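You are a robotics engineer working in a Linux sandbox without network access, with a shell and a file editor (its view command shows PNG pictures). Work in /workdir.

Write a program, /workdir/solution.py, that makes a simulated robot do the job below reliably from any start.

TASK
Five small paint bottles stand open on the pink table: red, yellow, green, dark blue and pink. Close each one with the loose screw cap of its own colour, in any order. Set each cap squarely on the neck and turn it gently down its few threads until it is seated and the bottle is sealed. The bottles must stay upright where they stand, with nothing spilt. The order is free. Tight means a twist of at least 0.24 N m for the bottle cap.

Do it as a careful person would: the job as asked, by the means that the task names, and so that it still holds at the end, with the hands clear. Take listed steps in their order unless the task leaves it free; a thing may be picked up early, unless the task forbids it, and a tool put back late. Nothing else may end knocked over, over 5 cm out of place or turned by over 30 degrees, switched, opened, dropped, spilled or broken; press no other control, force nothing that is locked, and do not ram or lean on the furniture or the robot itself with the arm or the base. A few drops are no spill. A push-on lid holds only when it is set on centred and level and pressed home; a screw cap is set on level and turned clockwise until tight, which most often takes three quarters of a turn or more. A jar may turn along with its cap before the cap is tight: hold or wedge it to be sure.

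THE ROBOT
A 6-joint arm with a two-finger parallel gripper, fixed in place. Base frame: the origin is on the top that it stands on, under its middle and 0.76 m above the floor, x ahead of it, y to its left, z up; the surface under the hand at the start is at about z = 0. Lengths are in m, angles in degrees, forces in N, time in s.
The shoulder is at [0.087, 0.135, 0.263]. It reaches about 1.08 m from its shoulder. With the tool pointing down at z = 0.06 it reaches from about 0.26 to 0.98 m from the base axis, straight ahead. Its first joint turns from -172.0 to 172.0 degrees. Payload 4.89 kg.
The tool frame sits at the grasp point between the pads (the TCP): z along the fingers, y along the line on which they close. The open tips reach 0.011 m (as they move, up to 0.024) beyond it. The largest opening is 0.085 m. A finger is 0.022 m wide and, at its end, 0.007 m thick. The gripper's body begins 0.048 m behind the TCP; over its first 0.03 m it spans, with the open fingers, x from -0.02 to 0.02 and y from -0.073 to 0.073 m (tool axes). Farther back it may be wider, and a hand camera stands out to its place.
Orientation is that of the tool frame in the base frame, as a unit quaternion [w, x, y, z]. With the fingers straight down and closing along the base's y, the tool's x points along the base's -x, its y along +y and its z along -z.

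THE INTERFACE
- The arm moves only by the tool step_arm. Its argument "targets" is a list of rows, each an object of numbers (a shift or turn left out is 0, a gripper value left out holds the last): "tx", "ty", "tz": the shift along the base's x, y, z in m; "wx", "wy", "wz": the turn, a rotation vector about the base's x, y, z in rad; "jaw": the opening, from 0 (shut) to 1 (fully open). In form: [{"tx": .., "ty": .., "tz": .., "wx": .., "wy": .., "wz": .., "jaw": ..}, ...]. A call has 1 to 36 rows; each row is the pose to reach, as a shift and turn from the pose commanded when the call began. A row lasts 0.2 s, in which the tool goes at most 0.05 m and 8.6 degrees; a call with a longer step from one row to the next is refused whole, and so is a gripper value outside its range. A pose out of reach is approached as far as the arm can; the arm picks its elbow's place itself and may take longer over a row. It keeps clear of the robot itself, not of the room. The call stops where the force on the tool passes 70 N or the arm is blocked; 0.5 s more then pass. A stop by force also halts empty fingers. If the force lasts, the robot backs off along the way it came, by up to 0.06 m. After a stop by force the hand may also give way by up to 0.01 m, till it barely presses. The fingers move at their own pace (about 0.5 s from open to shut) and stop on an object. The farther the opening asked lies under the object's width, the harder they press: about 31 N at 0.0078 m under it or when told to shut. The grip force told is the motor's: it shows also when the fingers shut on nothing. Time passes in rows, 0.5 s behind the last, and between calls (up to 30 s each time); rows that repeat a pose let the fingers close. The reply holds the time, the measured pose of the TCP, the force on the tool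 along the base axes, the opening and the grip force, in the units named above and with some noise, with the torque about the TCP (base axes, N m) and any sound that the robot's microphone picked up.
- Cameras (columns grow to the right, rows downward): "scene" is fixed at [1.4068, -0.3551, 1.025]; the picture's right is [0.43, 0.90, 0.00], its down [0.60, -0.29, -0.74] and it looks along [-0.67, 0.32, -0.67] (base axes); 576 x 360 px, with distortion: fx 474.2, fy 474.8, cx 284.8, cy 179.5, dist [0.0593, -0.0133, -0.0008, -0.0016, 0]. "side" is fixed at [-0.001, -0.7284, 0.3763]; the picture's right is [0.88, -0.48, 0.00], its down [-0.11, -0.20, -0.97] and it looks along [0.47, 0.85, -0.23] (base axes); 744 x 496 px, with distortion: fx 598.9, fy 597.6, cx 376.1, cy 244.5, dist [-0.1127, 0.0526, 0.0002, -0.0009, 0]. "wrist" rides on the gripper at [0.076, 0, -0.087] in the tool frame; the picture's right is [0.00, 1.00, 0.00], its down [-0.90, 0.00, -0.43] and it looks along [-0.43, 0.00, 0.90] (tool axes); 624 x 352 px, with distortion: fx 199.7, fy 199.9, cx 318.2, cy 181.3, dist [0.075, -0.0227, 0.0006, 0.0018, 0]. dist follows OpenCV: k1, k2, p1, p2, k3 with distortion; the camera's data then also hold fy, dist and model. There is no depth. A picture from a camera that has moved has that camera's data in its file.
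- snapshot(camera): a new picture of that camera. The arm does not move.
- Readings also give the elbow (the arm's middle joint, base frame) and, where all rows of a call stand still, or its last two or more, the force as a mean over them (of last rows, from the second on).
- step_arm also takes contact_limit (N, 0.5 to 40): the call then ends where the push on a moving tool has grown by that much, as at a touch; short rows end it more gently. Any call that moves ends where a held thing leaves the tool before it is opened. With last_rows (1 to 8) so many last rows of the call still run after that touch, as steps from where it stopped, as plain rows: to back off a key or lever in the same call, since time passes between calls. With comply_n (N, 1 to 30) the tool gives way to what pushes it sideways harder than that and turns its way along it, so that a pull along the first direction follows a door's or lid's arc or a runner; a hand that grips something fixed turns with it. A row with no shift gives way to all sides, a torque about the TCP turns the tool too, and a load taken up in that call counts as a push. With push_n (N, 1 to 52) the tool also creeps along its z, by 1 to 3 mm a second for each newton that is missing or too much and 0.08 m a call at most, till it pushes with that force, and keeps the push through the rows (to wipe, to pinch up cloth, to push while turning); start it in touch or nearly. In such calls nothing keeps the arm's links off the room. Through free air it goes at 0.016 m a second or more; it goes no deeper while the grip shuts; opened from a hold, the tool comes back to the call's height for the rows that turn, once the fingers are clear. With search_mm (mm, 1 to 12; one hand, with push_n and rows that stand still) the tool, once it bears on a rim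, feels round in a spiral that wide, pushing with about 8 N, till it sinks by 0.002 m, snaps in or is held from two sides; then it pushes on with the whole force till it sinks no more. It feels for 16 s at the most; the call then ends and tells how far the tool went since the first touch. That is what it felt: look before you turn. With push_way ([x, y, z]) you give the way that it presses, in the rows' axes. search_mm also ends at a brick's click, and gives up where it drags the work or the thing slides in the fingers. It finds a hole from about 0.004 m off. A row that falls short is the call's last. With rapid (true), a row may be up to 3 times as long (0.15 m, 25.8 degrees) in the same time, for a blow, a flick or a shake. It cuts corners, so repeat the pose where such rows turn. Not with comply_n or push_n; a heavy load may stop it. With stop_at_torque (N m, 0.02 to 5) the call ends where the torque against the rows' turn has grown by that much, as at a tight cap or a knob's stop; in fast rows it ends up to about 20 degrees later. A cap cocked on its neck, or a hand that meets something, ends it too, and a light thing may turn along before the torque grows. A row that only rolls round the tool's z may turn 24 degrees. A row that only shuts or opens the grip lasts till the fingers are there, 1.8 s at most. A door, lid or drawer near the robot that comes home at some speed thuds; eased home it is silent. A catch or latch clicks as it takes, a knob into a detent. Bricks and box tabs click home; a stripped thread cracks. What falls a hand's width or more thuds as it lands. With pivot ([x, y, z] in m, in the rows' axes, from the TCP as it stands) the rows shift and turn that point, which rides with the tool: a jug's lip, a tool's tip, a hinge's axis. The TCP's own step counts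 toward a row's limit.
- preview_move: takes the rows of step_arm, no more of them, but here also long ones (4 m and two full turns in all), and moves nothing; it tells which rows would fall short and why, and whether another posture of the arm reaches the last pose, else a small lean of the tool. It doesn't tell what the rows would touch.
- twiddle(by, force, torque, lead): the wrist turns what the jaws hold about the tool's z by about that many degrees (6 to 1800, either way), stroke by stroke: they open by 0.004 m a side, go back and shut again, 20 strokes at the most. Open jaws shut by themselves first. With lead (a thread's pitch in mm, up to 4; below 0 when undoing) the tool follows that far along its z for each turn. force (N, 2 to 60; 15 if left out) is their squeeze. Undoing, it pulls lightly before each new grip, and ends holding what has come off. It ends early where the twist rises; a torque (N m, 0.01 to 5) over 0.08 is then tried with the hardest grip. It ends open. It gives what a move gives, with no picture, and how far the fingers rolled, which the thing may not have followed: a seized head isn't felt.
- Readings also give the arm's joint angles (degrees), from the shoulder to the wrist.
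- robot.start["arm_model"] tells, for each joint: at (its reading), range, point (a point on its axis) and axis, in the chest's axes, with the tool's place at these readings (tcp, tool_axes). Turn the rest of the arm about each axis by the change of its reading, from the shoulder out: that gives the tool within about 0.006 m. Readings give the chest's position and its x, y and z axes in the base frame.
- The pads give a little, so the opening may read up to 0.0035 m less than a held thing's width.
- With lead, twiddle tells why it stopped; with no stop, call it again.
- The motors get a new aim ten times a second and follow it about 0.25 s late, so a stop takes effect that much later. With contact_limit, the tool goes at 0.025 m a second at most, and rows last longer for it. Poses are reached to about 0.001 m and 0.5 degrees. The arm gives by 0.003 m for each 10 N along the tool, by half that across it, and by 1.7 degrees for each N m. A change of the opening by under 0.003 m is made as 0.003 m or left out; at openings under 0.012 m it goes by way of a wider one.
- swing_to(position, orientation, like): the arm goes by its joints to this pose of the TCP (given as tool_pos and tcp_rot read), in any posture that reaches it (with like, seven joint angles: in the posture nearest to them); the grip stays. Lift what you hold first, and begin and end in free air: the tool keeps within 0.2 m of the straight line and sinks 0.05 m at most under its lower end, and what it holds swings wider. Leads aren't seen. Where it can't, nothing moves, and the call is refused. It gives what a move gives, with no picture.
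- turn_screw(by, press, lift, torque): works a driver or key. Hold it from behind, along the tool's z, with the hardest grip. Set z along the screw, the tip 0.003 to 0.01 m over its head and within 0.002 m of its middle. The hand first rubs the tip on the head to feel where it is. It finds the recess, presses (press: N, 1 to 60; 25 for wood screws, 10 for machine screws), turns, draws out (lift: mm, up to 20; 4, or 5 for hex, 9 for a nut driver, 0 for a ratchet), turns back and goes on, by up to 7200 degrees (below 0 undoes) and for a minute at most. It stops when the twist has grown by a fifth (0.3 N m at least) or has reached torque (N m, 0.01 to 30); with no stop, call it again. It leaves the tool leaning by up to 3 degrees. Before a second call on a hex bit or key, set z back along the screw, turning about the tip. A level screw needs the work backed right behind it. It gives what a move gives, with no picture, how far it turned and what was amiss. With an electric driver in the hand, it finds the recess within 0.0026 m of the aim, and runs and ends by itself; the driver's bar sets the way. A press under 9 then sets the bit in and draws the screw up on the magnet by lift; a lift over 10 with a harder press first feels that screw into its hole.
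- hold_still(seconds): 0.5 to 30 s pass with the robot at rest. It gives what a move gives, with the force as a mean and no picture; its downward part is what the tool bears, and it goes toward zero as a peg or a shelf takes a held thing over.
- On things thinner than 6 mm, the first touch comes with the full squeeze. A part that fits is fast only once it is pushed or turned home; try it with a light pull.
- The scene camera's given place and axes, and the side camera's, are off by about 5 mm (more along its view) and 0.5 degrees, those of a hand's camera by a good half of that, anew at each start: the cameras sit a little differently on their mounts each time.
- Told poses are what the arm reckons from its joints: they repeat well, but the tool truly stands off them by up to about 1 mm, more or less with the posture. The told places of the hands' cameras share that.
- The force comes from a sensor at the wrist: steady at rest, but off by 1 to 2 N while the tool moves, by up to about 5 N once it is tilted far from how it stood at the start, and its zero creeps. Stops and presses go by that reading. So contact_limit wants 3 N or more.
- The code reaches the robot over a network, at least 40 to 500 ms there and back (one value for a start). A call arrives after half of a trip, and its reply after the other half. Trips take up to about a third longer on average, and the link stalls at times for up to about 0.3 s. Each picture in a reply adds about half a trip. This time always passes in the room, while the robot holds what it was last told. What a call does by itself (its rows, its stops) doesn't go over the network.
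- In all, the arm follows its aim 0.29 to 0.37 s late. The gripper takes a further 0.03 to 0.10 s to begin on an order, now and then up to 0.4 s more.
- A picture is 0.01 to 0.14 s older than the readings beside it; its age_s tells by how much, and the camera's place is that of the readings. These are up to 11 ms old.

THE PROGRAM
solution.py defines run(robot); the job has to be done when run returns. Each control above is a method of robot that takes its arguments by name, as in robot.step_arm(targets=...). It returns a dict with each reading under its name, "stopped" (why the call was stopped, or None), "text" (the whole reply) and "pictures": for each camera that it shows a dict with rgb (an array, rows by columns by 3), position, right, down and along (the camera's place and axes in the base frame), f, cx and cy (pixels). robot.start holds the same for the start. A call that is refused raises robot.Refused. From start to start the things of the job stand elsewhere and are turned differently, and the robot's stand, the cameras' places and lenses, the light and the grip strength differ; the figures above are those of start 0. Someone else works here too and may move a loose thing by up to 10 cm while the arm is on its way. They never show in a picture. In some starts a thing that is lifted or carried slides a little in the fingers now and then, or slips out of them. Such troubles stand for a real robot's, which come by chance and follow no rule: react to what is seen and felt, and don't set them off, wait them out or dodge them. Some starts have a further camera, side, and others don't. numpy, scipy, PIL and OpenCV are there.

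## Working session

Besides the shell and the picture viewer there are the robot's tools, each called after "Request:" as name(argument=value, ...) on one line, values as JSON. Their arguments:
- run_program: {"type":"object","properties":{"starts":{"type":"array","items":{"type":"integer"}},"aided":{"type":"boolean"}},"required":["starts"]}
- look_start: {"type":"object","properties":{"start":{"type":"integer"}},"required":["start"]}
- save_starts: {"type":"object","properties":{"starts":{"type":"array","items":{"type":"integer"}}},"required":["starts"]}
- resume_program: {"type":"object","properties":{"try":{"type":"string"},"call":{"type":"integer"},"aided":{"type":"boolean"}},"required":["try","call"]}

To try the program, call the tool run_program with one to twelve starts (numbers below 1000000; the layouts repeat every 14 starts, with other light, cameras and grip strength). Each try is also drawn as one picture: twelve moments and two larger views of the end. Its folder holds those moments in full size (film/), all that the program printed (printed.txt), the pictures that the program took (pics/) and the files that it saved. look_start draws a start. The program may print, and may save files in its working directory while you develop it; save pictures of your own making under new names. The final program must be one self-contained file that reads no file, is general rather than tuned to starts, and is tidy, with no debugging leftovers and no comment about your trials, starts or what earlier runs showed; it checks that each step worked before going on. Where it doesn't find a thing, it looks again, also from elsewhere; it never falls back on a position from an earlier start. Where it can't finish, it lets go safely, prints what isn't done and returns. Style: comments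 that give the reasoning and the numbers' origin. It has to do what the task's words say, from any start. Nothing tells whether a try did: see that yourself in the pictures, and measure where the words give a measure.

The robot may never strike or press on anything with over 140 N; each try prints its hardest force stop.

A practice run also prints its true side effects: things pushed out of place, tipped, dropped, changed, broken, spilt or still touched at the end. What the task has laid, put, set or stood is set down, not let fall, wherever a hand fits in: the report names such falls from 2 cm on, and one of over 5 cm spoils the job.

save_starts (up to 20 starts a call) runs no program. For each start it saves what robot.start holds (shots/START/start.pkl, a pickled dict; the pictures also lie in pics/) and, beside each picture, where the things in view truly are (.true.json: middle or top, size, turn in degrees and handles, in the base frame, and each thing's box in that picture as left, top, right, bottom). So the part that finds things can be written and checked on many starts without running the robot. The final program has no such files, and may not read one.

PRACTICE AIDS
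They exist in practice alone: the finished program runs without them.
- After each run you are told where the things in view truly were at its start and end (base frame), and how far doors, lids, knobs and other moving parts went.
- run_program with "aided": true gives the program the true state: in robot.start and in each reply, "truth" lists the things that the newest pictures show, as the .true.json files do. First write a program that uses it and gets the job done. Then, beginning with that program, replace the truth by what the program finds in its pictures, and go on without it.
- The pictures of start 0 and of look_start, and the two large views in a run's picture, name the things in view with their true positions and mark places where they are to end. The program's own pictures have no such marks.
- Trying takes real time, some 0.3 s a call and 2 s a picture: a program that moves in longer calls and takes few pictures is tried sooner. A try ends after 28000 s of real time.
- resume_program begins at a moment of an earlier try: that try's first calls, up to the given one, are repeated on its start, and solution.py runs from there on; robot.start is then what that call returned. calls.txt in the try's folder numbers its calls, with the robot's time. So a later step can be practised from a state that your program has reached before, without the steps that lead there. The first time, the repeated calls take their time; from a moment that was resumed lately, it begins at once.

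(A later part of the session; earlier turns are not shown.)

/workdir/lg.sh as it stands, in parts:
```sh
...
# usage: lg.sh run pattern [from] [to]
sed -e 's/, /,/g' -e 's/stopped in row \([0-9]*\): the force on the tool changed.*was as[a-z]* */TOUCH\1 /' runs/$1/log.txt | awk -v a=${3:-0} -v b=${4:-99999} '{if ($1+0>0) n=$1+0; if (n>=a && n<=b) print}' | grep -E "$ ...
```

Request:
run_program(starts=[55,56,57,58,59,60,61,62,63,64,65,66], aided=true)

```text
start 55: the program ran to its end; ended at 903 s after 542 calls; force stops 0; side effects: none; picture: runs/018_start55/film.png
truly, at the start (base frame, m): bottle of green watercolour middle [0.852, 0.182, 0.055], turned -7.0 degrees; bottle of red watercolour middle [0.353, -0.29, 0.055], turned 22.0 degrees; bottle of yellow watercolour middle [0.537, -0.106, 0.055], turned 21.0 degrees; bottle of dark blue watercolour middle [0.261, -0.47, 0.055], turned 123.0 degrees; bottle of pink watercolour middle [0.975, 0.139, 0.055], turned 29.0 degrees; bottle cap middle [0.658, -0.163, 0.008], turned 45.0 degrees; bottle cap middle [0.551, -0.269, 0.008], turned 45.0 degrees; bottle cap middle [0.764, -0.057, 0.008], turned 45.0 degrees; bottle cap middle [0.445, -0.375, 0.008], turned 45.0 degrees; scalloped card middle [0.44, 0.075, 0.001], turned 20.0 degrees; innermost cup of the lying stack middle [0.296, -0.037, 0.03], turned -13.0 degrees; stacked paper cup middle [0.297, -0.032, 0.029], turned 175.0 degrees; stacked paper cup middle [0.298, -0.027, 0.028], turned 154.0 degrees; stacked paper cup middle [0.299, -0.021, 0.027], turned -20.0 degrees; stacked paper cup middle [0.3, -0.016, 0.027], turned -5.0 degrees; stacked paper cup middle [0.301, -0.01, 0.026], turned -159.0 degrees
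truly, at the end (base frame, m): bottle of green watercolour middle [0.854, 0.181, 0.055], turned -17.0 degrees; bottle of red watercolour middle [0.354, -0.292, 0.055], turned 8.0 degrees; bottle of yellow watercolour middle [0.537, -0.108, 0.055], turned 6.0 degrees; bottle of dark blue watercolour middle [0.261, -0.47, 0.055], turned 113.0 degrees; bottle of pink watercolour middle [0.977, 0.139, 0.055], turned 23.0 degrees; bottle cap middle [0.537, -0.108, 0.106], turned 128.0 degrees; scalloped card middle [0.44, 0.075, 0.001], turned 20.0 degrees; innermost cup of the lying stack middle [0.296, -0.037, 0.03], turned -13.0 degrees; stacked paper cup middle [0.297, -0.032, 0.029], turned 175.0 degrees; stacked paper cup middle [0.298, -0.027, 0.028], turned 154.0 degrees; stacked paper cup middle [0.299, -0.021, 0.027], turned -20.0 degrees; stacked paper cup middle [0.3, -0.016, 0.027], turned -5.0 degrees; stacked paper cup middle [0.301, -0.01, 0.026], turned -159.0 degrees; stacked paper cup middle [0.302, -0.005, 0.025], turned 169.0 degrees; bottle cap middle [0.354, -0.292, 0.106], turned 100.0 degrees; blue-hub syringe middle [0.262, -0.235, 0.005], turned 149.0 degrees
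truly, parts that move: blue-hub syringe plunger slides from 0 (shut) to 53 (open) mm: 30.6 at the start, 30.6 to 30.6 on the way, 30.6 at the end; turntable plate turns from 0 (shut) to 360 (open) degrees: -0 at the start, -0 to -0 on the way, -0 at the end; green-hub syringe plunger slides from 0 (shut) to 53 (open) mm: -0 at the start, -0 to -0 on the way, -0 at the end; yellow-hub syringe plunger slides from 0 (shut) to 53 (open) mm: 25.5 at the start, 25.5 to 25.5 on the way, 25.5 at the end
The dark blue bottle is closed and tight.
The red bottle is closed and tight.
Setback at the yellow bottle: the cap slipped out.
The green bottle is closed and tight.
The pink bottle is closed and tight.
Setback at the yellow bottle: row 16 steps farther than a row can; nothing moved.
The yellow bottle is closed and tight.

start 56: the program ran to its end; ended at 1159 s after 642 calls; force stops 0; side effects: none; picture: runs/018_start56/film.png
truly, at the start (base frame, m): bottle of green watercolour middle [0.665, -0.165, 0.055], turned -72.0 degrees; bottle of red watercolour middle [0.516, -0.028, 0.055], turned -11.0 degrees; bottle of yellow watercolour middle [0.619, -0.016, 0.055], turned 68.0 degrees; bottle of dark blue watercolour middle [0.317, -0.125, 0.055], turned -22.0 degrees; bottle of pink watercolour middle [0.868, 0.156, 0.055], turned -159.0 degrees; bottle cap middle [0.622, -0.127, 0.008], turned 45.0 degrees; bottle cap middle [0.516, -0.233, 0.008], turned 45.0 degrees; scalloped card middle [0.405, 0.111, 0.001], turned 20.0 degrees; bottle cap middle [0.728, -0.021, 0.008], turned 45.0 degrees; innermost cup of the lying stack middle [0.26, -0.002, 0.03], turned -13.0 degrees; stacked paper cup middle [0.261, 0.003, 0.029], turned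 175.0 degrees; stacked paper cup middle [0.262, 0.009, 0.028], turned 154.0 degrees; stacked paper cup middle [0.263, 0.014, 0.027], turned -20.0 degrees; stacked paper cup middle [0.264, 0.02, 0.027], turned -5.0 degrees; stacked paper cup middle [0.265, 0.025, 0.026], turned -159.0 degrees; stacked paper cup middle [0.266, 0.03, 0.025], turned 169.0 degrees
truly, at the end (base frame, m): bottle of green watercolour middle [0.669, -0.164, 0.055], turned -114.0 degrees; bottle of red watercolour middle [0.517, -0.027, 0.055], turned -27.0 degrees; bottle of yellow watercolour middle [0.618, -0.012, 0.055], turned 46.0 degrees; bottle of dark blue watercolour middle [0.318, -0.123, 0.055], turned -42.0 degrees; bottle of pink watercolour middle [0.868, 0.158, 0.055], turned -172.0 degrees; bottle cap middle [0.868, 0.158, 0.106], turned -144.0 degrees; green-hub syringe middle [0.725, 0.257, 0.005], turned -49.0 degrees; green-hub syringe plunger middle [0.749, 0.277, 0.006], slid to -0.0 (shut 0.0, open 0.053); needle guard middle [0.677, 0.257, 0.005], turned -42.0 degrees; yellow-hub syringe middle [0.703, 0.286, 0.005], turned -42.0 degrees; bottle cap middle [0.618, -0.012, 0.106], turned -66.0 degrees; yellow-hub syringe plunger middle [0.741, 0.328, 0.007], slid to 0.0255 (shut 0.0, open 0.053); needle guard middle [0.847, 0.382, 0.003], turned 115.0 degrees; blank scalloped card middle [0.632, 0.352, 0.001], turned -155.0 degrees; sponge middle [0.834, 0.453, 0.016]; bottle cap middle [0.517, -0.027, 0.106], turned 142.0 degrees
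truly, parts that move: blue-hub syringe plunger slides from 0 (shut) to 53 (open) mm: 30.6 at the start, 30.6 to 30.6 on the way, 30.6 at the end; turntable plate turns from 0 (shut) to 360 (open) degrees: -0 at the start, -0 to -0 on the way, -0 at the end; green-hub syringe plunger slides from 0 (shut) to 53 (open) mm: -0 at the start, -0 to -0 on the way, -0 at the end; yellow-hub syringe plunger slides from 0 (shut) to 53 (open) mm: 25.5 at the start, 25.5 to 25.5 on the way, 25.5 at the end
The dark blue bottle is closed and tight.
The red bottle is closed and tight.
The yellow bottle is closed and tight.
The green bottle is closed and tight.
The pink bottle is closed and tight.

start 57: the program ran to its end; ended at 998 s after 445 calls; force stops 1, the hardest at 77 N; side effects: none; picture: runs/018_start57/film.png
truly, at the start (base frame, m): bottle of green watercolour middle [0.479, 0.008, 0.055], turned 85.0 degrees; bottle of red watercolour middle [0.325, -0.199, 0.055], turned -90.0 degrees; bottle of yellow watercolour middle [0.492, -0.089, 0.055], turned -126.0 degrees; bottle of dark blue watercolour middle [0.246, -0.355, 0.055], turned 152.0 degrees; bottle of pink watercolour middle [0.933, 0.179, 0.055], turned -160.0 degrees; bottle cap middle [0.587, -0.163, 0.008], turned 45.0 degrees; bottle cap middle [0.481, -0.269, 0.008], turned 45.0 degrees; bottle cap middle [0.693, -0.057, 0.008], turned 45.0 degrees; bottle cap middle [0.375, -0.375, 0.008], turned 45.0 degrees
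truly, at the end (base frame, m): bottle of green watercolour middle [0.479, 0.008, 0.055], turned 69.0 degrees; bottle of red watercolour middle [0.326, -0.197, 0.055], turned -98.0 degrees; bottle of yellow watercolour middle [0.492, -0.09, 0.055], turned -136.0 degrees; bottle of dark blue watercolour middle [0.248, -0.353, 0.055], turned 141.0 degrees; bottle of pink watercolour middle [0.934, 0.179, 0.055], turned -178.0 degrees; bottle cap middle [0.479, 0.008, 0.106], turned 117.0 degrees; bottle cap middle [0.492, -0.09, 0.106], turned 132.0 degrees; bottle cap middle [0.326, -0.197, 0.106], turned 113.0 degrees; scalloped card middle [0.37, 0.075, 0.001], turned 20.0 degrees; innermost cup of the lying stack middle [0.225, -0.037, 0.03], turned -13.0 degrees; stacked paper cup middle [0.226, -0.032, 0.029], turned 175.0 degrees; stacked paper cup middle [0.227, -0.027, 0.028], turned 154.0 degrees; stacked paper cup middle [0.228, -0.021, 0.027], turned -20.0 degrees; stacked paper cup middle [0.229, -0.016, 0.027], turned -5.0 degrees; stacked paper cup middle [0.23, -0.01, 0.026], turned -159.0 degrees; stacked paper cup middle [0.231, -0.005, 0.025], turned 169.0 degrees
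truly, parts that move: blue-hub syringe plunger slides from 0 (shut) to 53 (open) mm: 30.6 at the start, 30.6 to 30.6 on the way, 30.6 at the end; turntable plate turns from 0 (shut) to 360 (open) degrees: -0 at the start, -0 to -0 on the way, -0 at the end; green-hub syringe plunger slides from 0 (shut) to 53 (open) mm: -0 at the start, -0 to -0 on the way, -0 at the end; yellow-hub syringe plunger slides from 0 (shut) to 53 (open) mm: 25.5 at the start, 25.5 to 25.5 on the way, 25.5 at the end
The dark blue bottle is closed and tight.
The red bottle is closed and tight.
Setback at the yellow bottle: the press on the cap was cut short.
The green bottle is closed and tight.
The pink bottle is closed and tight.
The yellow bottle is closed and tight.

start 58: the program ran to its end; ended at 907 s after 460 calls; force stops 0; side effects: none; picture: runs/018_start58/film.png
truly, at the start (base frame, m): bottle of green watercolour middle [0.644, 0.193, 0.055], turned 102.0 degrees; bottle of red watercolour middle [0.472, -0.197, 0.055], turned -179.0 degrees; bottle of yellow watercolour middle [0.598, -0.304, 0.055], turned 113.0 degrees; bottle of dark blue watercolour middle [0.548, -0.155, 0.055], turned 158.0 degrees; bottle of pink watercolour middle [0.747, 0.007, 0.055], turned -161.0 degrees; innermost cup of the lying stack middle [0.296, -0.037, 0.03], turned -13.0 degrees; stacked paper cup middle [0.297, -0.032, 0.029], turned 175.0 degrees; stacked paper cup middle [0.298, -0.027, 0.028], turned 154.0 degrees; stacked paper cup middle [0.299, -0.021, 0.027], turned -20.0 degrees; stacked paper cup middle [0.3, -0.016, 0.027], turned -5.0 degrees; stacked paper cup middle [0.301, -0.01, 0.026], turned -159.0 degrees; stacked paper cup middle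 [0.302, -0.005, 0.025], turned 169.0 degrees; scalloped card middle [0.44, 0.075, 0.001], turned 20.0 degrees; bottle cap middle [0.658, -0.163, 0.008], turned 45.0 degrees; bottle cap middle [0.551, -0.269, 0.008], turned 45.0 degrees; blue-hub syringe middle [0.262, -0.235, 0.005], turned 149.0 degrees
truly, at the end (base frame, m): bottle of green watercolour middle [0.643, 0.194, 0.055], turned 89.0 degrees; bottle of red watercolour middle [0.471, -0.197, 0.055], turned 172.0 degrees; bottle of yellow watercolour middle [0.596, -0.303, 0.055], turned 95.0 degrees; bottle of dark blue watercolour middle [0.548, -0.155, 0.055], turned 151.0 degrees; bottle of pink watercolour middle [0.745, 0.008, 0.055], turned -177.0 degrees; bottle cap middle [0.745, 0.008, 0.106], turned 117.0 degrees; bottle cap middle [0.643, 0.194, 0.106], turned 178.0 degrees; bottle cap middle [0.548, -0.155, 0.106], turned 164.0 degrees; needle guard middle [0.712, 0.221, 0.005], turned -42.0 degrees; green-hub syringe middle [0.76, 0.221, 0.005], turned -49.0 degrees; green-hub syringe plunger middle [0.784, 0.242, 0.006], slid to -0.0 (shut 0.0, open 0.053); yellow-hub syringe middle [0.738, 0.25, 0.005], turned -42.0 degrees; bottle cap middle [0.471, -0.197, 0.106], turned -115.0 degrees; scalloped card middle [0.44, 0.075, 0.001], turned 20.0 degrees; yellow-hub syringe plunger middle [0.777, 0.293, 0.007], slid to 0.0255 (shut 0.0, open 0.053); blank scalloped card middle [0.667, 0.316, 0.001], turned -155.0 degrees
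truly, parts that move: blue-hub syringe plunger slides from 0 (shut) to 53 (open) mm: 30.6 at the start, 30.6 to 30.6 on the way, 30.6 at the end; turntable plate turns from 0 (shut) to 360 (open) degrees: -0 at the start, -0 to -0 on the way, -0 at the end; green-hub syringe plunger slides from 0 (shut) to 53 (open) mm: -0 at the start, -0 to -0 on the way, -0 at the end; yellow-hub syringe plunger slides from 0 (shut) to 53 (open) mm: 25.5 at the start, 25.5 to 25.5 on the way, 25.5 at the end
The dark blue bottle is closed and tight.
The red bottle is closed and tight.
The yellow bottle is closed and tight.
The green bottle is closed and tight.
The pink bottle is closed and tight.

start 59: the program ran to its end; ended at 997 s after 456 calls; force stops 0; side effects: none; picture: runs/018_start59/film.png
truly, at the start (base frame, m): bottle of green watercolour middle [0.606, -0.234, 0.055], turned 158.0 degrees; bottle of red watercolour middle [0.467, -0.127, 0.055], turned -57.0 degrees; bottle of yellow watercolour middle [0.534, -0.074, 0.055], turned 142.0 degrees; bottle of dark blue watercolour middle [0.211, -0.472, 0.055], turned 116.0 degrees; bottle of pink watercolour middle [0.666, 0.105, 0.055], turned 17.0 degrees; bottle cap middle [0.375, -0.375, 0.008], turned 45.0 degrees; blue-hub syringe plunger middle [0.159, -0.288, 0.007], slid to 0.0306 (shut 0.0, open 0.053); blue-hub syringe middle [0.191, -0.235, 0.005], turned 149.0 degrees; bottle cap middle [0.481, -0.269, 0.008], turned 45.0 degrees; needle guard middle [0.094, -0.307, 0.003], turned 115.0 degrees; cocktail stick middle [0.121, -0.192, 0.001], turned 145.0 degrees; cocktail stick middle [0.096, -0.177, 0.001], turned 152.0 degrees
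truly, at the end (base frame, m): bottle of green watercolour middle [0.606, -0.233, 0.055], turned 141.0 degrees; bottle of red watercolour middle [0.468, -0.126, 0.055], turned -72.0 degrees; bottle of yellow watercolour middle [0.533, -0.074, 0.055], turned 127.0 degrees; bottle of dark blue watercolour middle [0.211, -0.472, 0.055], turned 107.0 degrees; bottle of pink watercolour middle [0.667, 0.104, 0.055], turned -11.0 degrees; bottle cap middle [0.667, 0.104, 0.106], turned 111.0 degrees; bottle cap middle [0.533, -0.074, 0.106], turned 5.0 degrees; green-hub syringe middle [0.69, 0.221, 0.005], turned -49.0 degrees; yellow-hub syringe middle [0.668, 0.25, 0.005], turned -42.0 degrees; green-hub syringe plunger middle [0.714, 0.242, 0.006], slid to -0.0 (shut 0.0, open 0.053); bottle cap middle [0.468, -0.126, 0.106], turned 174.0 degrees; blank scalloped card middle [0.596, 0.316, 0.001], turned -155.0 degrees; yellow-hub syringe plunger middle [0.706, 0.293, 0.007], slid to 0.0255 (shut 0.0, open 0.053); scalloped card middle [0.37, 0.075, 0.001], turned 20.0 degrees; spare paper cup middle [0.481, 0.375, 0.029], turned 65.0 degrees; bottle cap middle [0.606, -0.233, 0.106], turned 97.0 degrees
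truly, parts that move: blue-hub syringe plunger slides from 0 (shut) to 53 (open) mm: 30.6 at the start, 30.6 to 30.6 on the way, 30.6 at the end; turntable plate turns from 0 (shut) to 360 (open) degrees: -0 at the start, -0 to -0 on the way, -0 at the end; green-hub syringe plunger slides from 0 (shut) to 53 (open) mm: -0 at the start, -0 to -0 on the way, -0 at the end; yellow-hub syringe plunger slides from 0 (shut) to 53 (open) mm: 25.5 at the start, 25.5 to 25.5 on the way, 25.5 at the end
The dark blue bottle is closed and tight.
The red bottle is closed and tight.
The yellow bottle is closed and tight.
The green bottle is closed and tight.
The pink bottle is closed and tight.

start 60: the program ran to its end; ended at 776 s after 448 calls; force stops 0; side effects: none; picture: runs/018_start60/film.png
truly, at the start (base frame, m): bottle of green watercolour middle [0.551, -0.22, 0.055], turned 84.0 degrees; bottle of red watercolour middle [0.352, -0.14, 0.055], turned 85.0 degrees; bottle of yellow watercolour middle [0.529, -0.084, 0.055], turned -13.0 degrees; bottle of dark blue watercolour middle [0.132, -0.458, 0.055], turned -30.0 degrees; bottle of pink watercolour middle [0.641, 0.083, 0.055], turned -104.0 degrees; needle guard middle [0.677, 0.186, 0.005], turned -42.0 degrees; yellow-hub syringe middle [0.703, 0.215, 0.005], turned -42.0 degrees; green-hub syringe middle [0.725, 0.186, 0.005], turned -49.0 degrees; blank scalloped card middle [0.632, 0.281, 0.001], turned -155.0 degrees; green-hub syringe plunger middle [0.749, 0.207, 0.006], slid to -0.0 (shut 0.0, open 0.053); yellow-hub syringe plunger middle [0.741, 0.257, 0.007], slid to 0.0255 (shut 0.0, open 0.053); spare paper cup middle [0.516, 0.339, 0.029], turned 65.0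 degrees; scalloped card middle [0.405, 0.04, 0.001], turned 20.0 degrees; bottle cap middle [0.728, -0.092, 0.008], turned 45.0 degrees; bottle cap middle [0.834, 0.014, 0.008], turned 45.0 degrees; lab beaker middle [0.605, 0.428, 0.048], turned 75.0 degrees
truly, at the end (base frame, m): bottle of green watercolour middle [0.548, -0.219, 0.055], turned 72.0 degrees; bottle of red watercolour middle [0.349, -0.141, 0.055], turned 64.0 degrees; bottle of yellow watercolour middle [0.527, -0.082, 0.055], turned -26.0 degrees; bottle of dark blue watercolour middle [0.133, -0.456, 0.055], turned -42.0 degrees; bottle of pink watercolour middle [0.638, 0.085, 0.055], turned -117.0 degrees; bottle cap middle [0.638, 0.085, 0.106], turned 129.0 degrees; bottle cap middle [0.527, -0.082, 0.106], turned 57.0 degrees; needle guard middle [0.677, 0.186, 0.005], turned -42.0 degrees; blank scalloped card middle [0.632, 0.281, 0.001], turned -155.0 degrees; scalloped card middle [0.405, 0.04, 0.001], turned 20.0 degrees; yellow-hub syringe middle [0.703, 0.215, 0.005], turned -42.0 degrees; green-hub syringe middle [0.725, 0.186, 0.005], turned -49.0 degrees; green-hub syringe plunger middle [0.749, 0.207, 0.006], slid to -0.0 (shut 0.0, open 0.053); spare paper cup middle [0.516, 0.339, 0.029], turned 65.0 degrees; yellow-hub syringe plunger middle [0.741, 0.257, 0.007], slid to 0.0255 (shut 0.0, open 0.053); bottle cap middle [0.548, -0.219, 0.106], turned 102.0 degrees
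truly, parts that move: green-hub syringe plunger slides from 0 (shut) to 53 (open) mm: -0 at the start, -0 to -0 on the way, -0 at the end; yellow-hub syringe plunger slides from 0 (shut) to 53 (open) mm: 25.5 at the start, 25.5 to 25.5 on the way, 25.5 at the end; blue-hub syringe plunger slides from 0 (shut) to 53 (open) mm: 30.6 at the start, 30.6 to 30.6 on the way, 30.6 at the end; turntable plate turns from 0 (shut) to 360 (open) degrees: -0 at the start, -0 to -0 on the way, -0 at the end
The dark blue bottle is closed and tight.
The red bottle is closed and tight.
The yellow bottle is closed and tight.
The green bottle is closed and tight.
The pink bottle is closed and tight.

start 61: the program ran to its end; ended at 856 s after 447 calls; force stops 0; side effects: none; picture: runs/018_start61/film.png
truly, at the start (base frame, m): bottle of green watercolour middle [0.486, -0.038, 0.055], turned 168.0 degrees; bottle of red watercolour middle [0.269, -0.28, 0.055], turned -164.0 degrees; bottle of yellow watercolour middle [0.598, -0.051, 0.055], turned -21.0 degrees; bottle of dark blue watercolour middle [0.335, -0.092, 0.055], turned 149.0 degrees; bottle of pink watercolour middle [0.881, 0.116, 0.055], turned 159.0 degrees; scalloped card middle [0.37, 0.075, 0.001], turned 20.0 degrees; spare paper cup middle [0.481, 0.375, 0.029], turned 65.0 degrees; stacked paper cup middle [0.231, -0.005, 0.025], turned 169.0 degrees; stacked paper cup middle [0.23, -0.01, 0.026], turned -159.0 degrees; stacked paper cup middle [0.229, -0.016, 0.027], turned -5.0 degrees; stacked paper cup middle [0.228, -0.021, 0.027], turned -20.0 degrees; cup of dark blue water middle [0.303, 0.348, 0.029], turned 139.0 degrees; stacked paper cup middle [0.227, -0.027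, 0.028], turned 154.0 degrees; blank scalloped card middle [0.596, 0.317, 0.001], turned -155.0 degrees; stacked paper cup middle [0.226, -0.032, 0.029], turned 175.0 degrees; innermost cup of the lying stack middle [0.225, -0.037, 0.03], turned -13.0 degrees
truly, at the end (base frame, m): bottle of green watercolour middle [0.486, -0.038, 0.055], turned 152.0 degrees; bottle of red watercolour middle [0.268, -0.278, 0.055], turned -178.0 degrees; bottle of yellow watercolour middle [0.598, -0.049, 0.055], turned -32.0 degrees; bottle of dark blue watercolour middle [0.333, -0.089, 0.055], turned 138.0 degrees; bottle of pink watercolour middle [0.88, 0.117, 0.055], turned 152.0 degrees; bottle cap middle [0.88, 0.117, 0.106], turned -151.0 degrees; green-hub syringe plunger middle [0.714, 0.242, 0.006], slid to -0.0 (shut 0.0, open 0.053); green-hub syringe middle [0.69, 0.221, 0.005], turned -49.0 degrees; yellow-hub syringe middle [0.668, 0.25, 0.005], turned -42.0 degrees; yellow-hub syringe plunger middle [0.706, 0.293, 0.007], slid to 0.0255 (shut 0.0, open 0.053); bottle cap middle [0.598, -0.049, 0.106], turned 136.0 degrees; sponge middle [0.799, 0.417, 0.016]; blank scalloped card middle [0.596, 0.317, 0.001], turned -155.0 degrees; bottle cap middle [0.486, -0.038, 0.106], turned 109.0 degrees
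truly, parts that move: blue-hub syringe plunger slides from 0 (shut) to 53 (open) mm: 30.6 at the start, 30.6 to 30.6 on the way, 30.6 at the end; turntable plate turns from 0 (shut) to 360 (open) degrees: -0 at the start, -0 to -0 on the way, -0 at the end; green-hub syringe plunger slides from 0 (shut) to 53 (open) mm: -0 at the start, -0 to -0 on the way, -0 at the end; yellow-hub syringe plunger slides from 0 (shut) to 53 (open) mm: 25.5 at the start, 25.5 to 25.5 on the way, 25.5 at the end
The dark blue bottle is closed and tight.
The red bottle is closed and tight.
The yellow bottle is closed and tight.
The green bottle is closed and tight.
The pink bottle is closed and tight.

start 62: the program ran to its end; ended at 819 s after 469 calls; force stops 1, the hardest at 77 N; side effects: none; picture: runs/018_start62/film.png
truly, at the start (base frame, m): bottle of green watercolour middle [0.74, 0.004, 0.055], turned 128.0 degrees; bottle of red watercolour middle [0.462, -0.189, 0.055], turned -142.0 degrees; bottle of yellow watercolour middle [0.384, -0.144, 0.055], turned -118.0 degrees; bottle of dark blue watercolour middle [0.148, -0.354, 0.055], turned -73.0 degrees; bottle of pink watercolour middle [0.583, 0.056, 0.055], turned 110.0 degrees; bottle cap middle [0.375, -0.375, 0.008], turned 45.0 degrees; bottle cap middle [0.481, -0.269, 0.008], turned 45.0 degrees; blue-hub syringe middle [0.191, -0.235, 0.005], turned 149.0 degrees; blue-hub syringe plunger middle [0.159, -0.288, 0.007], slid to 0.0306 (shut 0.0, open 0.053); cocktail stick middle [0.121, -0.192, 0.001], turned 145.0 degrees; needle guard middle [0.094, -0.307, 0.003], turned 115.0 degrees; innermost cup of the lying stack middle [0.225, -0.037, 0.03], turned -13.0 degrees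; stacked paper cup middle [0.226, -0.032, 0.029], turned 175.0 degrees; cocktail stick middle [0.096, -0.177, 0.001], turned 152.0 degrees; stacked paper cup middle [0.227, -0.027, 0.028], turned 154.0 degrees; stacked paper cup middle [0.228, -0.021, 0.027], turned -20.0 degrees
truly, at the end (base frame, m): bottle of green watercolour middle [0.74, 0.002, 0.055], turned 120.0 degrees; bottle of red watercolour middle [0.46, -0.19, 0.055], turned -172.0 degrees; bottle of yellow watercolour middle [0.385, -0.145, 0.055], turned -144.0 degrees; bottle of dark blue watercolour middle [0.148, -0.354, 0.055], turned -93.0 degrees; bottle of pink watercolour middle [0.585, 0.056, 0.055], turned 101.0 degrees; bottle cap middle [0.385, -0.145, 0.106], turned 153.0 degrees; bottle cap middle [0.46, -0.19, 0.106], turned 109.0 degrees; innermost cup of the lying stack middle [0.225, -0.037, 0.03], turned -13.0 degrees; stacked paper cup middle [0.226, -0.032, 0.029], turned 175.0 degrees; stacked paper cup middle [0.227, -0.027, 0.028], turned 154.0 degrees; stacked paper cup middle [0.228, -0.021, 0.027], turned -20.0 degrees; stacked paper cup middle [0.229, -0.016, 0.027], turned -5.0 degrees; stacked paper cup middle [0.23, -0.01, 0.026], turned -159.0 degrees; stacked paper cup middle [0.231, -0.005, 0.025], turned 169.0 degrees; scalloped card middle [0.37, 0.075, 0.001], turned 20.0 degrees; bottle cap middle [0.585, 0.056, 0.106], turned 55.0 degrees
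truly, parts that move: blue-hub syringe plunger slides from 0 (shut) to 53 (open) mm: 30.6 at the start, 30.6 to 30.6 on the way, 30.6 at the end; turntable plate turns from 0 (shut) to 360 (open) degrees: -0 at the start, -0 to -0 on the way, -0 at the end; green-hub syringe plunger slides from 0 (shut) to 53 (open) mm: -0 at the start, -0 to -0 on the way, -0 at the end; yellow-hub syringe plunger slides from 0 (shut) to 53 (open) mm: 25.5 at the start, 25.5 to 25.5 on the way, 25.5 at the end
The dark blue bottle is closed and tight.
The red bottle is closed and tight.
Setback at the yellow bottle: the press on the cap was cut short.
The green bottle is closed and tight.
The pink bottle is closed and tight.
The yellow bottle is closed and tight.

start 63: the program ran to its end; ended at 869 s after 513 calls; force stops 0; side effects: none; picture: runs/018_start63/film.png
truly, at the start (base frame, m): bottle of green watercolour middle [0.602, 0.161, 0.055], turned 39.0 degrees; bottle of red watercolour middle [0.484, 0.009, 0.055], turned 91.0 degrees; bottle of yellow watercolour middle [0.654, 0.053, 0.055], turned -7.0 degrees; bottle of dark blue watercolour middle [0.197, -0.425, 0.055], turned -71.0 degrees; bottle of pink watercolour middle [0.646, -0.1, 0.055], turned -178.0 degrees; bottle cap middle [0.587, -0.163, 0.008], turned 45.0 degrees; bottle cap middle [0.481, -0.269, 0.008], turned 45.0 degrees; scalloped card middle [0.37, 0.075, 0.001], turned 20.0 degrees; innermost cup of the lying stack middle [0.225, -0.037, 0.03], turned -13.0 degrees; stacked paper cup middle [0.226, -0.032, 0.029], turned 175.0 degrees; stacked paper cup middle [0.227, -0.027, 0.028], turned 154.0 degrees; bottle cap middle [0.693, -0.057, 0.008], turned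 45.0 degrees; stacked paper cup middle [0.228, -0.021, 0.027], turned -20.0 degrees; stacked paper cup middle [0.229, -0.016, 0.027], turned -5.0 degrees; stacked paper cup middle [0.23, -0.01, 0.026], turned -159.0 degrees; stacked paper cup middle [0.231, -0.005, 0.025], turned 169.0 degrees
truly, at the end (base frame, m): bottle of green watercolour middle [0.603, 0.163, 0.055], turned 27.0 degrees; bottle of red watercolour middle [0.485, 0.01, 0.055], turned 77.0 degrees; bottle of yellow watercolour middle [0.655, 0.054, 0.055], turned -22.0 degrees; bottle of dark blue watercolour middle [0.198, -0.424, 0.055], turned -86.0 degrees; bottle of pink watercolour middle [0.649, -0.099, 0.055], turned 156.0 degrees; bottle cap middle [0.649, -0.099, 0.106], turned 94.0 degrees; bottle cap middle [0.485, 0.01, 0.106], turned 141.0 degrees; bottle cap middle [0.655, 0.054, 0.106], turned -152.0 degrees; bottle cap middle [0.603, 0.163, 0.106], turned 60.0 degrees; scalloped card middle [0.37, 0.075, 0.001], turned 20.0 degrees; needle guard middle [0.641, 0.221, 0.005], turned -42.0 degrees; green-hub syringe middle [0.69, 0.221, 0.005], turned -49.0 degrees; green-hub syringe plunger middle [0.714, 0.242, 0.006], slid to -0.0 (shut 0.0, open 0.053); yellow-hub syringe middle [0.668, 0.25, 0.005], turned -42.0 degrees; stacked paper cup middle [0.228, -0.021, 0.027], turned -20.0 degrees; stacked paper cup middle [0.227, -0.027, 0.028], turned 154.0 degrees
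truly, parts that move: blue-hub syringe plunger slides from 0 (shut) to 53 (open) mm: 30.6 at the start, 30.6 to 30.6 on the way, 30.6 at the end; turntable plate turns from 0 (shut) to 360 (open) degrees: -0 at the start, -0 to -0 on the way, -0 at the end; green-hub syringe plunger slides from 0 (shut) to 53 (open) mm: -0 at the start, -0 to -0 on the way, -0 at the end; yellow-hub syringe plunger slides from 0 (shut) to 53 (open) mm: 25.5 at the start, 25.5 to 25.5 on the way, 25.5 at the end
The dark blue bottle is closed and tight.
The red bottle is closed and tight.
The yellow bottle is closed and tight.
The green bottle is closed and tight.
The pink bottle is closed and tight.

start 64: the program ran to its end; ended at 894 s after 485 calls; force stops 0; side effects: none; picture: runs/018_start64/film.png
truly, at the start (base frame, m): bottle of green watercolour middle [0.545, -0.218, 0.055], turned 104.0 degrees; bottle of red watercolour middle [0.482, -0.055, 0.055], turned -103.0 degrees; bottle of yellow watercolour middle [0.39, -0.112, 0.055], turned -177.0 degrees; bottle of dark blue watercolour middle [0.269, -0.431, 0.055], turned -147.0 degrees; bottle of pink watercolour middle [0.864, 0.291, 0.055], turned 58.0 degrees; scalloped card middle [0.37, 0.075, 0.001], turned 20.0 degrees; bottle cap middle [0.587, -0.163, 0.008], turned 45.0 degrees; bottle cap middle [0.693, -0.057, 0.008], turned 45.0 degrees; stacked paper cup middle [0.231, -0.005, 0.025], turned 169.0 degrees; stacked paper cup middle [0.23, -0.01, 0.026], turned -159.0 degrees; stacked paper cup middle [0.229, -0.016, 0.027], turned -5.0 degrees; stacked paper cup middle [0.228, -0.021, 0.027], turned -20.0 degrees; stacked paper cup middle [0.227, -0.027, 0.028],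 turned 154.0 degrees; stacked paper cup middle [0.226, -0.032, 0.029], turned 175.0 degrees; innermost cup of the lying stack middle [0.225, -0.037, 0.03], turned -13.0 degrees; bottle cap middle [0.481, -0.269, 0.008], turned 45.0 degrees
truly, at the end (base frame, m): bottle of green watercolour middle [0.546, -0.219, 0.055], turned 91.0 degrees; bottle of red watercolour middle [0.482, -0.055, 0.055], turned -117.0 degrees; bottle of yellow watercolour middle [0.39, -0.115, 0.055], turned 163.0 degrees; bottle of dark blue watercolour middle [0.268, -0.432, 0.055], turned -160.0 degrees; bottle of pink watercolour middle [0.864, 0.292, 0.055], turned 47.0 degrees; bottle cap middle [0.864, 0.292, 0.106], turned 140.0 degrees; yellow-hub syringe plunger middle [0.706, 0.293, 0.007], slid to 0.0255 (shut 0.0, open 0.053); sponge middle [0.799, 0.417, 0.016]; green-hub syringe plunger middle [0.714, 0.242, 0.006], slid to -0.0 (shut 0.0, open 0.053); green-hub syringe middle [0.69, 0.221, 0.005], turned -49.0 degrees; yellow-hub syringe middle [0.668, 0.25, 0.005], turned -42.0 degrees; blank scalloped card middle [0.596, 0.317, 0.001], turned -155.0 degrees; bowl middle [0.707, 0.53, 0.026], turned 45.0 degrees; lab beaker middle [0.569, 0.463, 0.048], turned 75.0 degrees; spare paper cup middle [0.481, 0.375, 0.029], turned 65.0 degrees
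truly, parts that move: blue-hub syringe plunger slides from 0 (shut) to 53 (open) mm: 30.6 at the start, 30.6 to 30.6 on the way, 30.6 at the end; turntable plate turns from 0 (shut) to 360 (open) degrees: -0 at the start, -0 to -0 on the way, -0 at the end; green-hub syringe plunger slides from 0 (shut) to 53 (open) mm: -0 at the start, -0 to -0 on the way, -0 at the end; yellow-hub syringe plunger slides from 0 (shut) to 53 (open) mm: 25.5 at the start, 25.5 to 25.5 on the way, 25.5 at the end
The dark blue bottle is closed and tight.
The red bottle is closed and tight.
The yellow bottle is closed and tight.
The green bottle is closed and tight.
The pink bottle is closed and tight.

start 65: the program ran to its end; ended at 1391 s after 711 calls; force stops 2, the hardest at 81 N; side effects: none; picture: runs/018_start65/film.png
truly, at the start (base frame, m): bottle of green watercolour middle [0.754, -0.02, 0.055], turned -143.0 degrees; bottle of red watercolour middle [0.266, -0.361, 0.055], turned -121.0 degrees; bottle of yellow watercolour middle [0.463, -0.151, 0.055], turned -180.0 degrees; bottle of dark blue watercolour middle [0.211, -0.493, 0.055], turned 51.0 degrees; bottle of pink watercolour middle [0.609, 0.063, 0.055], turned 109.0 degrees; bottle cap middle [0.693, -0.057, 0.008], turned 45.0 degrees; bottle cap middle [0.587, -0.163, 0.008], turned 45.0 degrees; bottle cap middle [0.799, 0.049, 0.008], turned 45.0 degrees; needle guard middle [0.641, 0.221, 0.005], turned -42.0 degrees; bottle cap middle [0.481, -0.269, 0.008], turned 45.0 degrees; green-hub syringe middle [0.69, 0.221, 0.005], turned -49.0 degrees; green-hub syringe plunger middle [0.714, 0.242, 0.006], slid to -0.0 (shut 0.0, open 0.053); scalloped card middle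 [0.37, 0.075, 0.001], turned 20.0 degrees; yellow-hub syringe middle [0.668, 0.25, 0.005], turned -42.0 degrees; yellow-hub syringe plunger middle [0.706, 0.293, 0.007], slid to 0.0255 (shut 0.0, open 0.053); blank scalloped card middle [0.596, 0.317, 0.001], turned -155.0 degrees
truly, at the end (base frame, m): bottle of green watercolour middle [0.753, -0.02, 0.055], turned -152.0 degrees; bottle of red watercolour middle [0.266, -0.359, 0.055], turned -135.0 degrees; bottle of yellow watercolour middle [0.464, -0.151, 0.055], turned 167.0 degrees; bottle of dark blue watercolour middle [0.211, -0.494, 0.055], turned 40.0 degrees; bottle of pink watercolour middle [0.611, 0.062, 0.055], turned 80.0 degrees; bottle cap middle [0.464, -0.151, 0.106], turned 115.0 degrees; bottle cap middle [0.611, 0.062, 0.106], turned 9.0 degrees; innermost cup of the lying stack middle [0.225, -0.037, 0.03], turned -13.0 degrees; stacked paper cup middle [0.226, -0.032, 0.029], turned 175.0 degrees; stacked paper cup middle [0.227, -0.027, 0.028], turned 154.0 degrees; stacked paper cup middle [0.228, -0.021, 0.027], turned -20.0 degrees; scalloped card middle [0.37, 0.075, 0.001], turned 20.0 degrees; stacked paper cup middle [0.229, -0.016, 0.027], turned -5.0 degrees; stacked paper cup middle [0.23, -0.01, 0.026], turned -159.0 degrees; stacked paper cup middle [0.231, -0.005, 0.025], turned 169.0 degrees; bottle cap middle [0.266, -0.359, 0.106], turned 90.0 degrees
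truly, parts that move: green-hub syringe plunger slides from 0 (shut) to 53 (open) mm: -0 at the start, -0 to -0 on the way, -0 at the end; yellow-hub syringe plunger slides from 0 (shut) to 53 (open) mm: 25.5 at the start, 25.5 to 25.5 on the way, 25.5 at the end; blue-hub syringe plunger slides from 0 (shut) to 53 (open) mm: 30.6 at the start, 30.6 to 30.6 on the way, 30.6 at the end; turntable plate turns from 0 (shut) to 360 (open) degrees: -0 at the start, -0 to -0 on the way, -0 at the end
Setback at the dark blue bottle: the cap did not slip over the neck.
Setback at the red bottle: the press on the cap was cut short.
Setback at the yellow bottle: the press on the cap was cut short.
The green bottle is closed and tight.
The pink bottle is closed and tight.
The dark blue bottle is closed and tight.
The red bottle is closed and tight.
The yellow bottle is closed and tight.

start 66: the program ran to its end; ended at 861 s after 472 calls; force stops 0; side effects: none; picture: runs/018_start66/film.png
truly, at the start (base frame, m): bottle of green watercolour middle [0.544, -0.124, 0.055], turned -168.0 degrees; bottle of red watercolour middle [0.462, -0.18, 0.055], turned -4.0 degrees; bottle of yellow watercolour middle [0.348, -0.247, 0.055], turned 169.0 degrees; bottle of dark blue watercolour middle [0.305, -0.416, 0.055], turned -103.0 degrees; bottle of pink watercolour middle [0.906, 0.134, 0.055], turned -39.0 degrees; bottle cap middle [0.587, -0.163, 0.008], turned 45.0 degrees; bottle cap middle [0.693, -0.057, 0.008], turned 45.0 degrees; bottle cap middle [0.481, -0.269, 0.008], turned 45.0 degrees; bottle cap middle [0.799, 0.049, 0.008], turned 45.0 degrees; scalloped card middle [0.37, 0.075, 0.001], turned 20.0 degrees
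truly, at the end (base frame, m): bottle of green watercolour middle [0.545, -0.123, 0.055], turned -177.0 degrees; bottle of red watercolour middle [0.464, -0.178, 0.055], turned -19.0 degrees; bottle of yellow watercolour middle [0.348, -0.246, 0.055], turned 155.0 degrees; bottle of dark blue watercolour middle [0.303, -0.416, 0.055], turned -120.0 degrees; bottle of pink watercolour middle [0.908, 0.135, 0.055], turned -51.0 degrees; bottle cap middle [0.908, 0.135, 0.106], turned 129.0 degrees; green-hub syringe plunger middle [0.714, 0.242, 0.006], slid to -0.0 (shut 0.0, open 0.053); green-hub syringe middle [0.69, 0.221, 0.005], turned -49.0 degrees; yellow-hub syringe plunger middle [0.706, 0.293, 0.007], slid to 0.0255 (shut 0.0, open 0.053); yellow-hub syringe middle [0.668, 0.25, 0.005], turned -42.0 degrees; sponge middle [0.799, 0.417, 0.016]; blank scalloped card middle [0.596, 0.317, 0.001], turned -155.0 degrees; bottle cap middle [0.545, -0.123, 0.106], turned 112.0 degrees
truly, parts that move: blue-hub syringe plunger slides from 0 (shut) to 53 (open) mm: 30.6 at the start, 30.6 to 30.6 on the way, 30.6 at the end; turntable plate turns from 0 (shut) to 360 (open) degrees: -0 at the start, -0 to -0 on the way, -0 at the end; green-hub syringe plunger slides from 0 (shut) to 53 (open) mm: -0 at the start, -0 to -0 on the way, -0 at the end; yellow-hub syringe plunger slides from 0 (shut) to 53 (open) mm: 25.5 at the start, 25.5 to 25.5 on the way, 25.5 at the end
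The dark blue bottle is closed and tight.
The red bottle is closed and tight.
The yellow bottle is closed and tight.
The green bottle is closed and tight.
The pink bottle is closed and tight.
```

```bash
cd /workdir; python3 summ.py 018 | sed 's/stopped in row/st/g; s/the force on the tool/F/g' | cut -c1-520
```

```text
== 018_start55
   #245 grip34N => Setback at the yellow bottle: the cap slipped out.
   {#255 pick_cap/travel heard: thud} #260 grip35N rim142.4 x6 133.1 r132.8 r132.2 r131.2 r130.2 r130.3 #304 top137.0(-10) 11 15 18 23 27 26 25 34 57N(-17) z137.0 => OK
   low0.31 => Setback at the yellow bottle: row 16 steps farther than a row can; nothing moved.
   plain: x6 x2 x6 x1 calls 541 902.7 | aside max 6.6 min 0.37 top min 0.31
== 018_start56
   plain: x18 x13 x19 x11 x7 calls 642 1158.8 | aside max 7.5 min 0.53 top min 0.52
== 018_start57
   #230 grip41N rim135.2 x2 126.0 r125.9 r125.0 r124.2 r123.2 r123.3 #261 top138.0(-127) {#272 tighten/step st 1: F passed its limit at 77 N (the readings are from af} 5N(-127) z137.5 => Setback at the yellow bottle: the press on the cap was cut short.
   plain: x2 x2 x2 x1 - calls 445 997.8 | aside max 7.0 min 0.53 top min 0.50
== 018_start58
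   plain: x5 x1 x1 x4 x1 calls 460 906.9 | aside max 6.0 min 0.54 top min 0.38
== 018_start59
   plain: x1 x2 x4 x1 x1 calls 456 996.6 | aside max 5.0 min 0.60 top min 0.54
== 018_start60
   plain: x7 x2 x1 x2 x1 calls 448 775.5 | aside max 8.3 min 0.59 top min 0.42
== 018_start61
   plain: x1 x9 x2 x2 x1 calls 447 856.3 | aside max 6.9 min 0.55 top min 0.53
== 018_start62
   #247 grip37N rim136.8 x1 127.3 r127.3 r126.7 r125.9 r125.5 r125.2 #277 top138.1(-138) {#282 tighten/step st 6: F passed its limit at 77 N (the readings are from af} 52N(-138) z137.8 => Setback at the yellow bottle: the press on the cap was cut short.
   plain: x3 x4 x2 x1 - calls 469 818.5 | aside max 6.6 min 0.53 top min 0.48
== 018_start63
   plain: x15 x6 x7 x2 x1 calls 513 868.5 | aside max 4.9 min 0.53 top min 0.48
== 018_start64
   plain: x10 x3 x4 x2 x1 calls 485 893.6 | aside max 4.2 min 0.61 top min 0.55
== 018_start65
   SURVEY21 #95 grip38N => Setback at the dark blue bottle: the cap did not slip over the neck.
   rim137.3 x35 137.6 #232 grip38N rim136.9 x1 127.4 r127.2 r126.7 r125.6 r124.6 r125.0 #262 top137.6(-124) {#267 tighten/step st 6: F passed its limit at 73 N (the readings are from af} 50N(-124) z137.4 => Setback at the red bottle: the press on the cap was cut short.
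   #285 grip38N rim137.2 x2 127.6 r127.6 r126.8 r126.2 r124.8 r125.1 #316 top137.4(178) {#322 tighten/step st 6: F passed its limit at 81 N (the readings are from af} 57N(178) z137.3 => Setback at the yellow bottle: the press on the cap was cut short.
   plain: x1 x6 x31 - - calls 711 1391.0 | aside max 3.5 min 0.60 top min 0.56
== 018_start66
   plain: x10 x1 x4 x3 x1 calls 472 860.9 | aside max 2.2 min 0.55 top min 0.57
```

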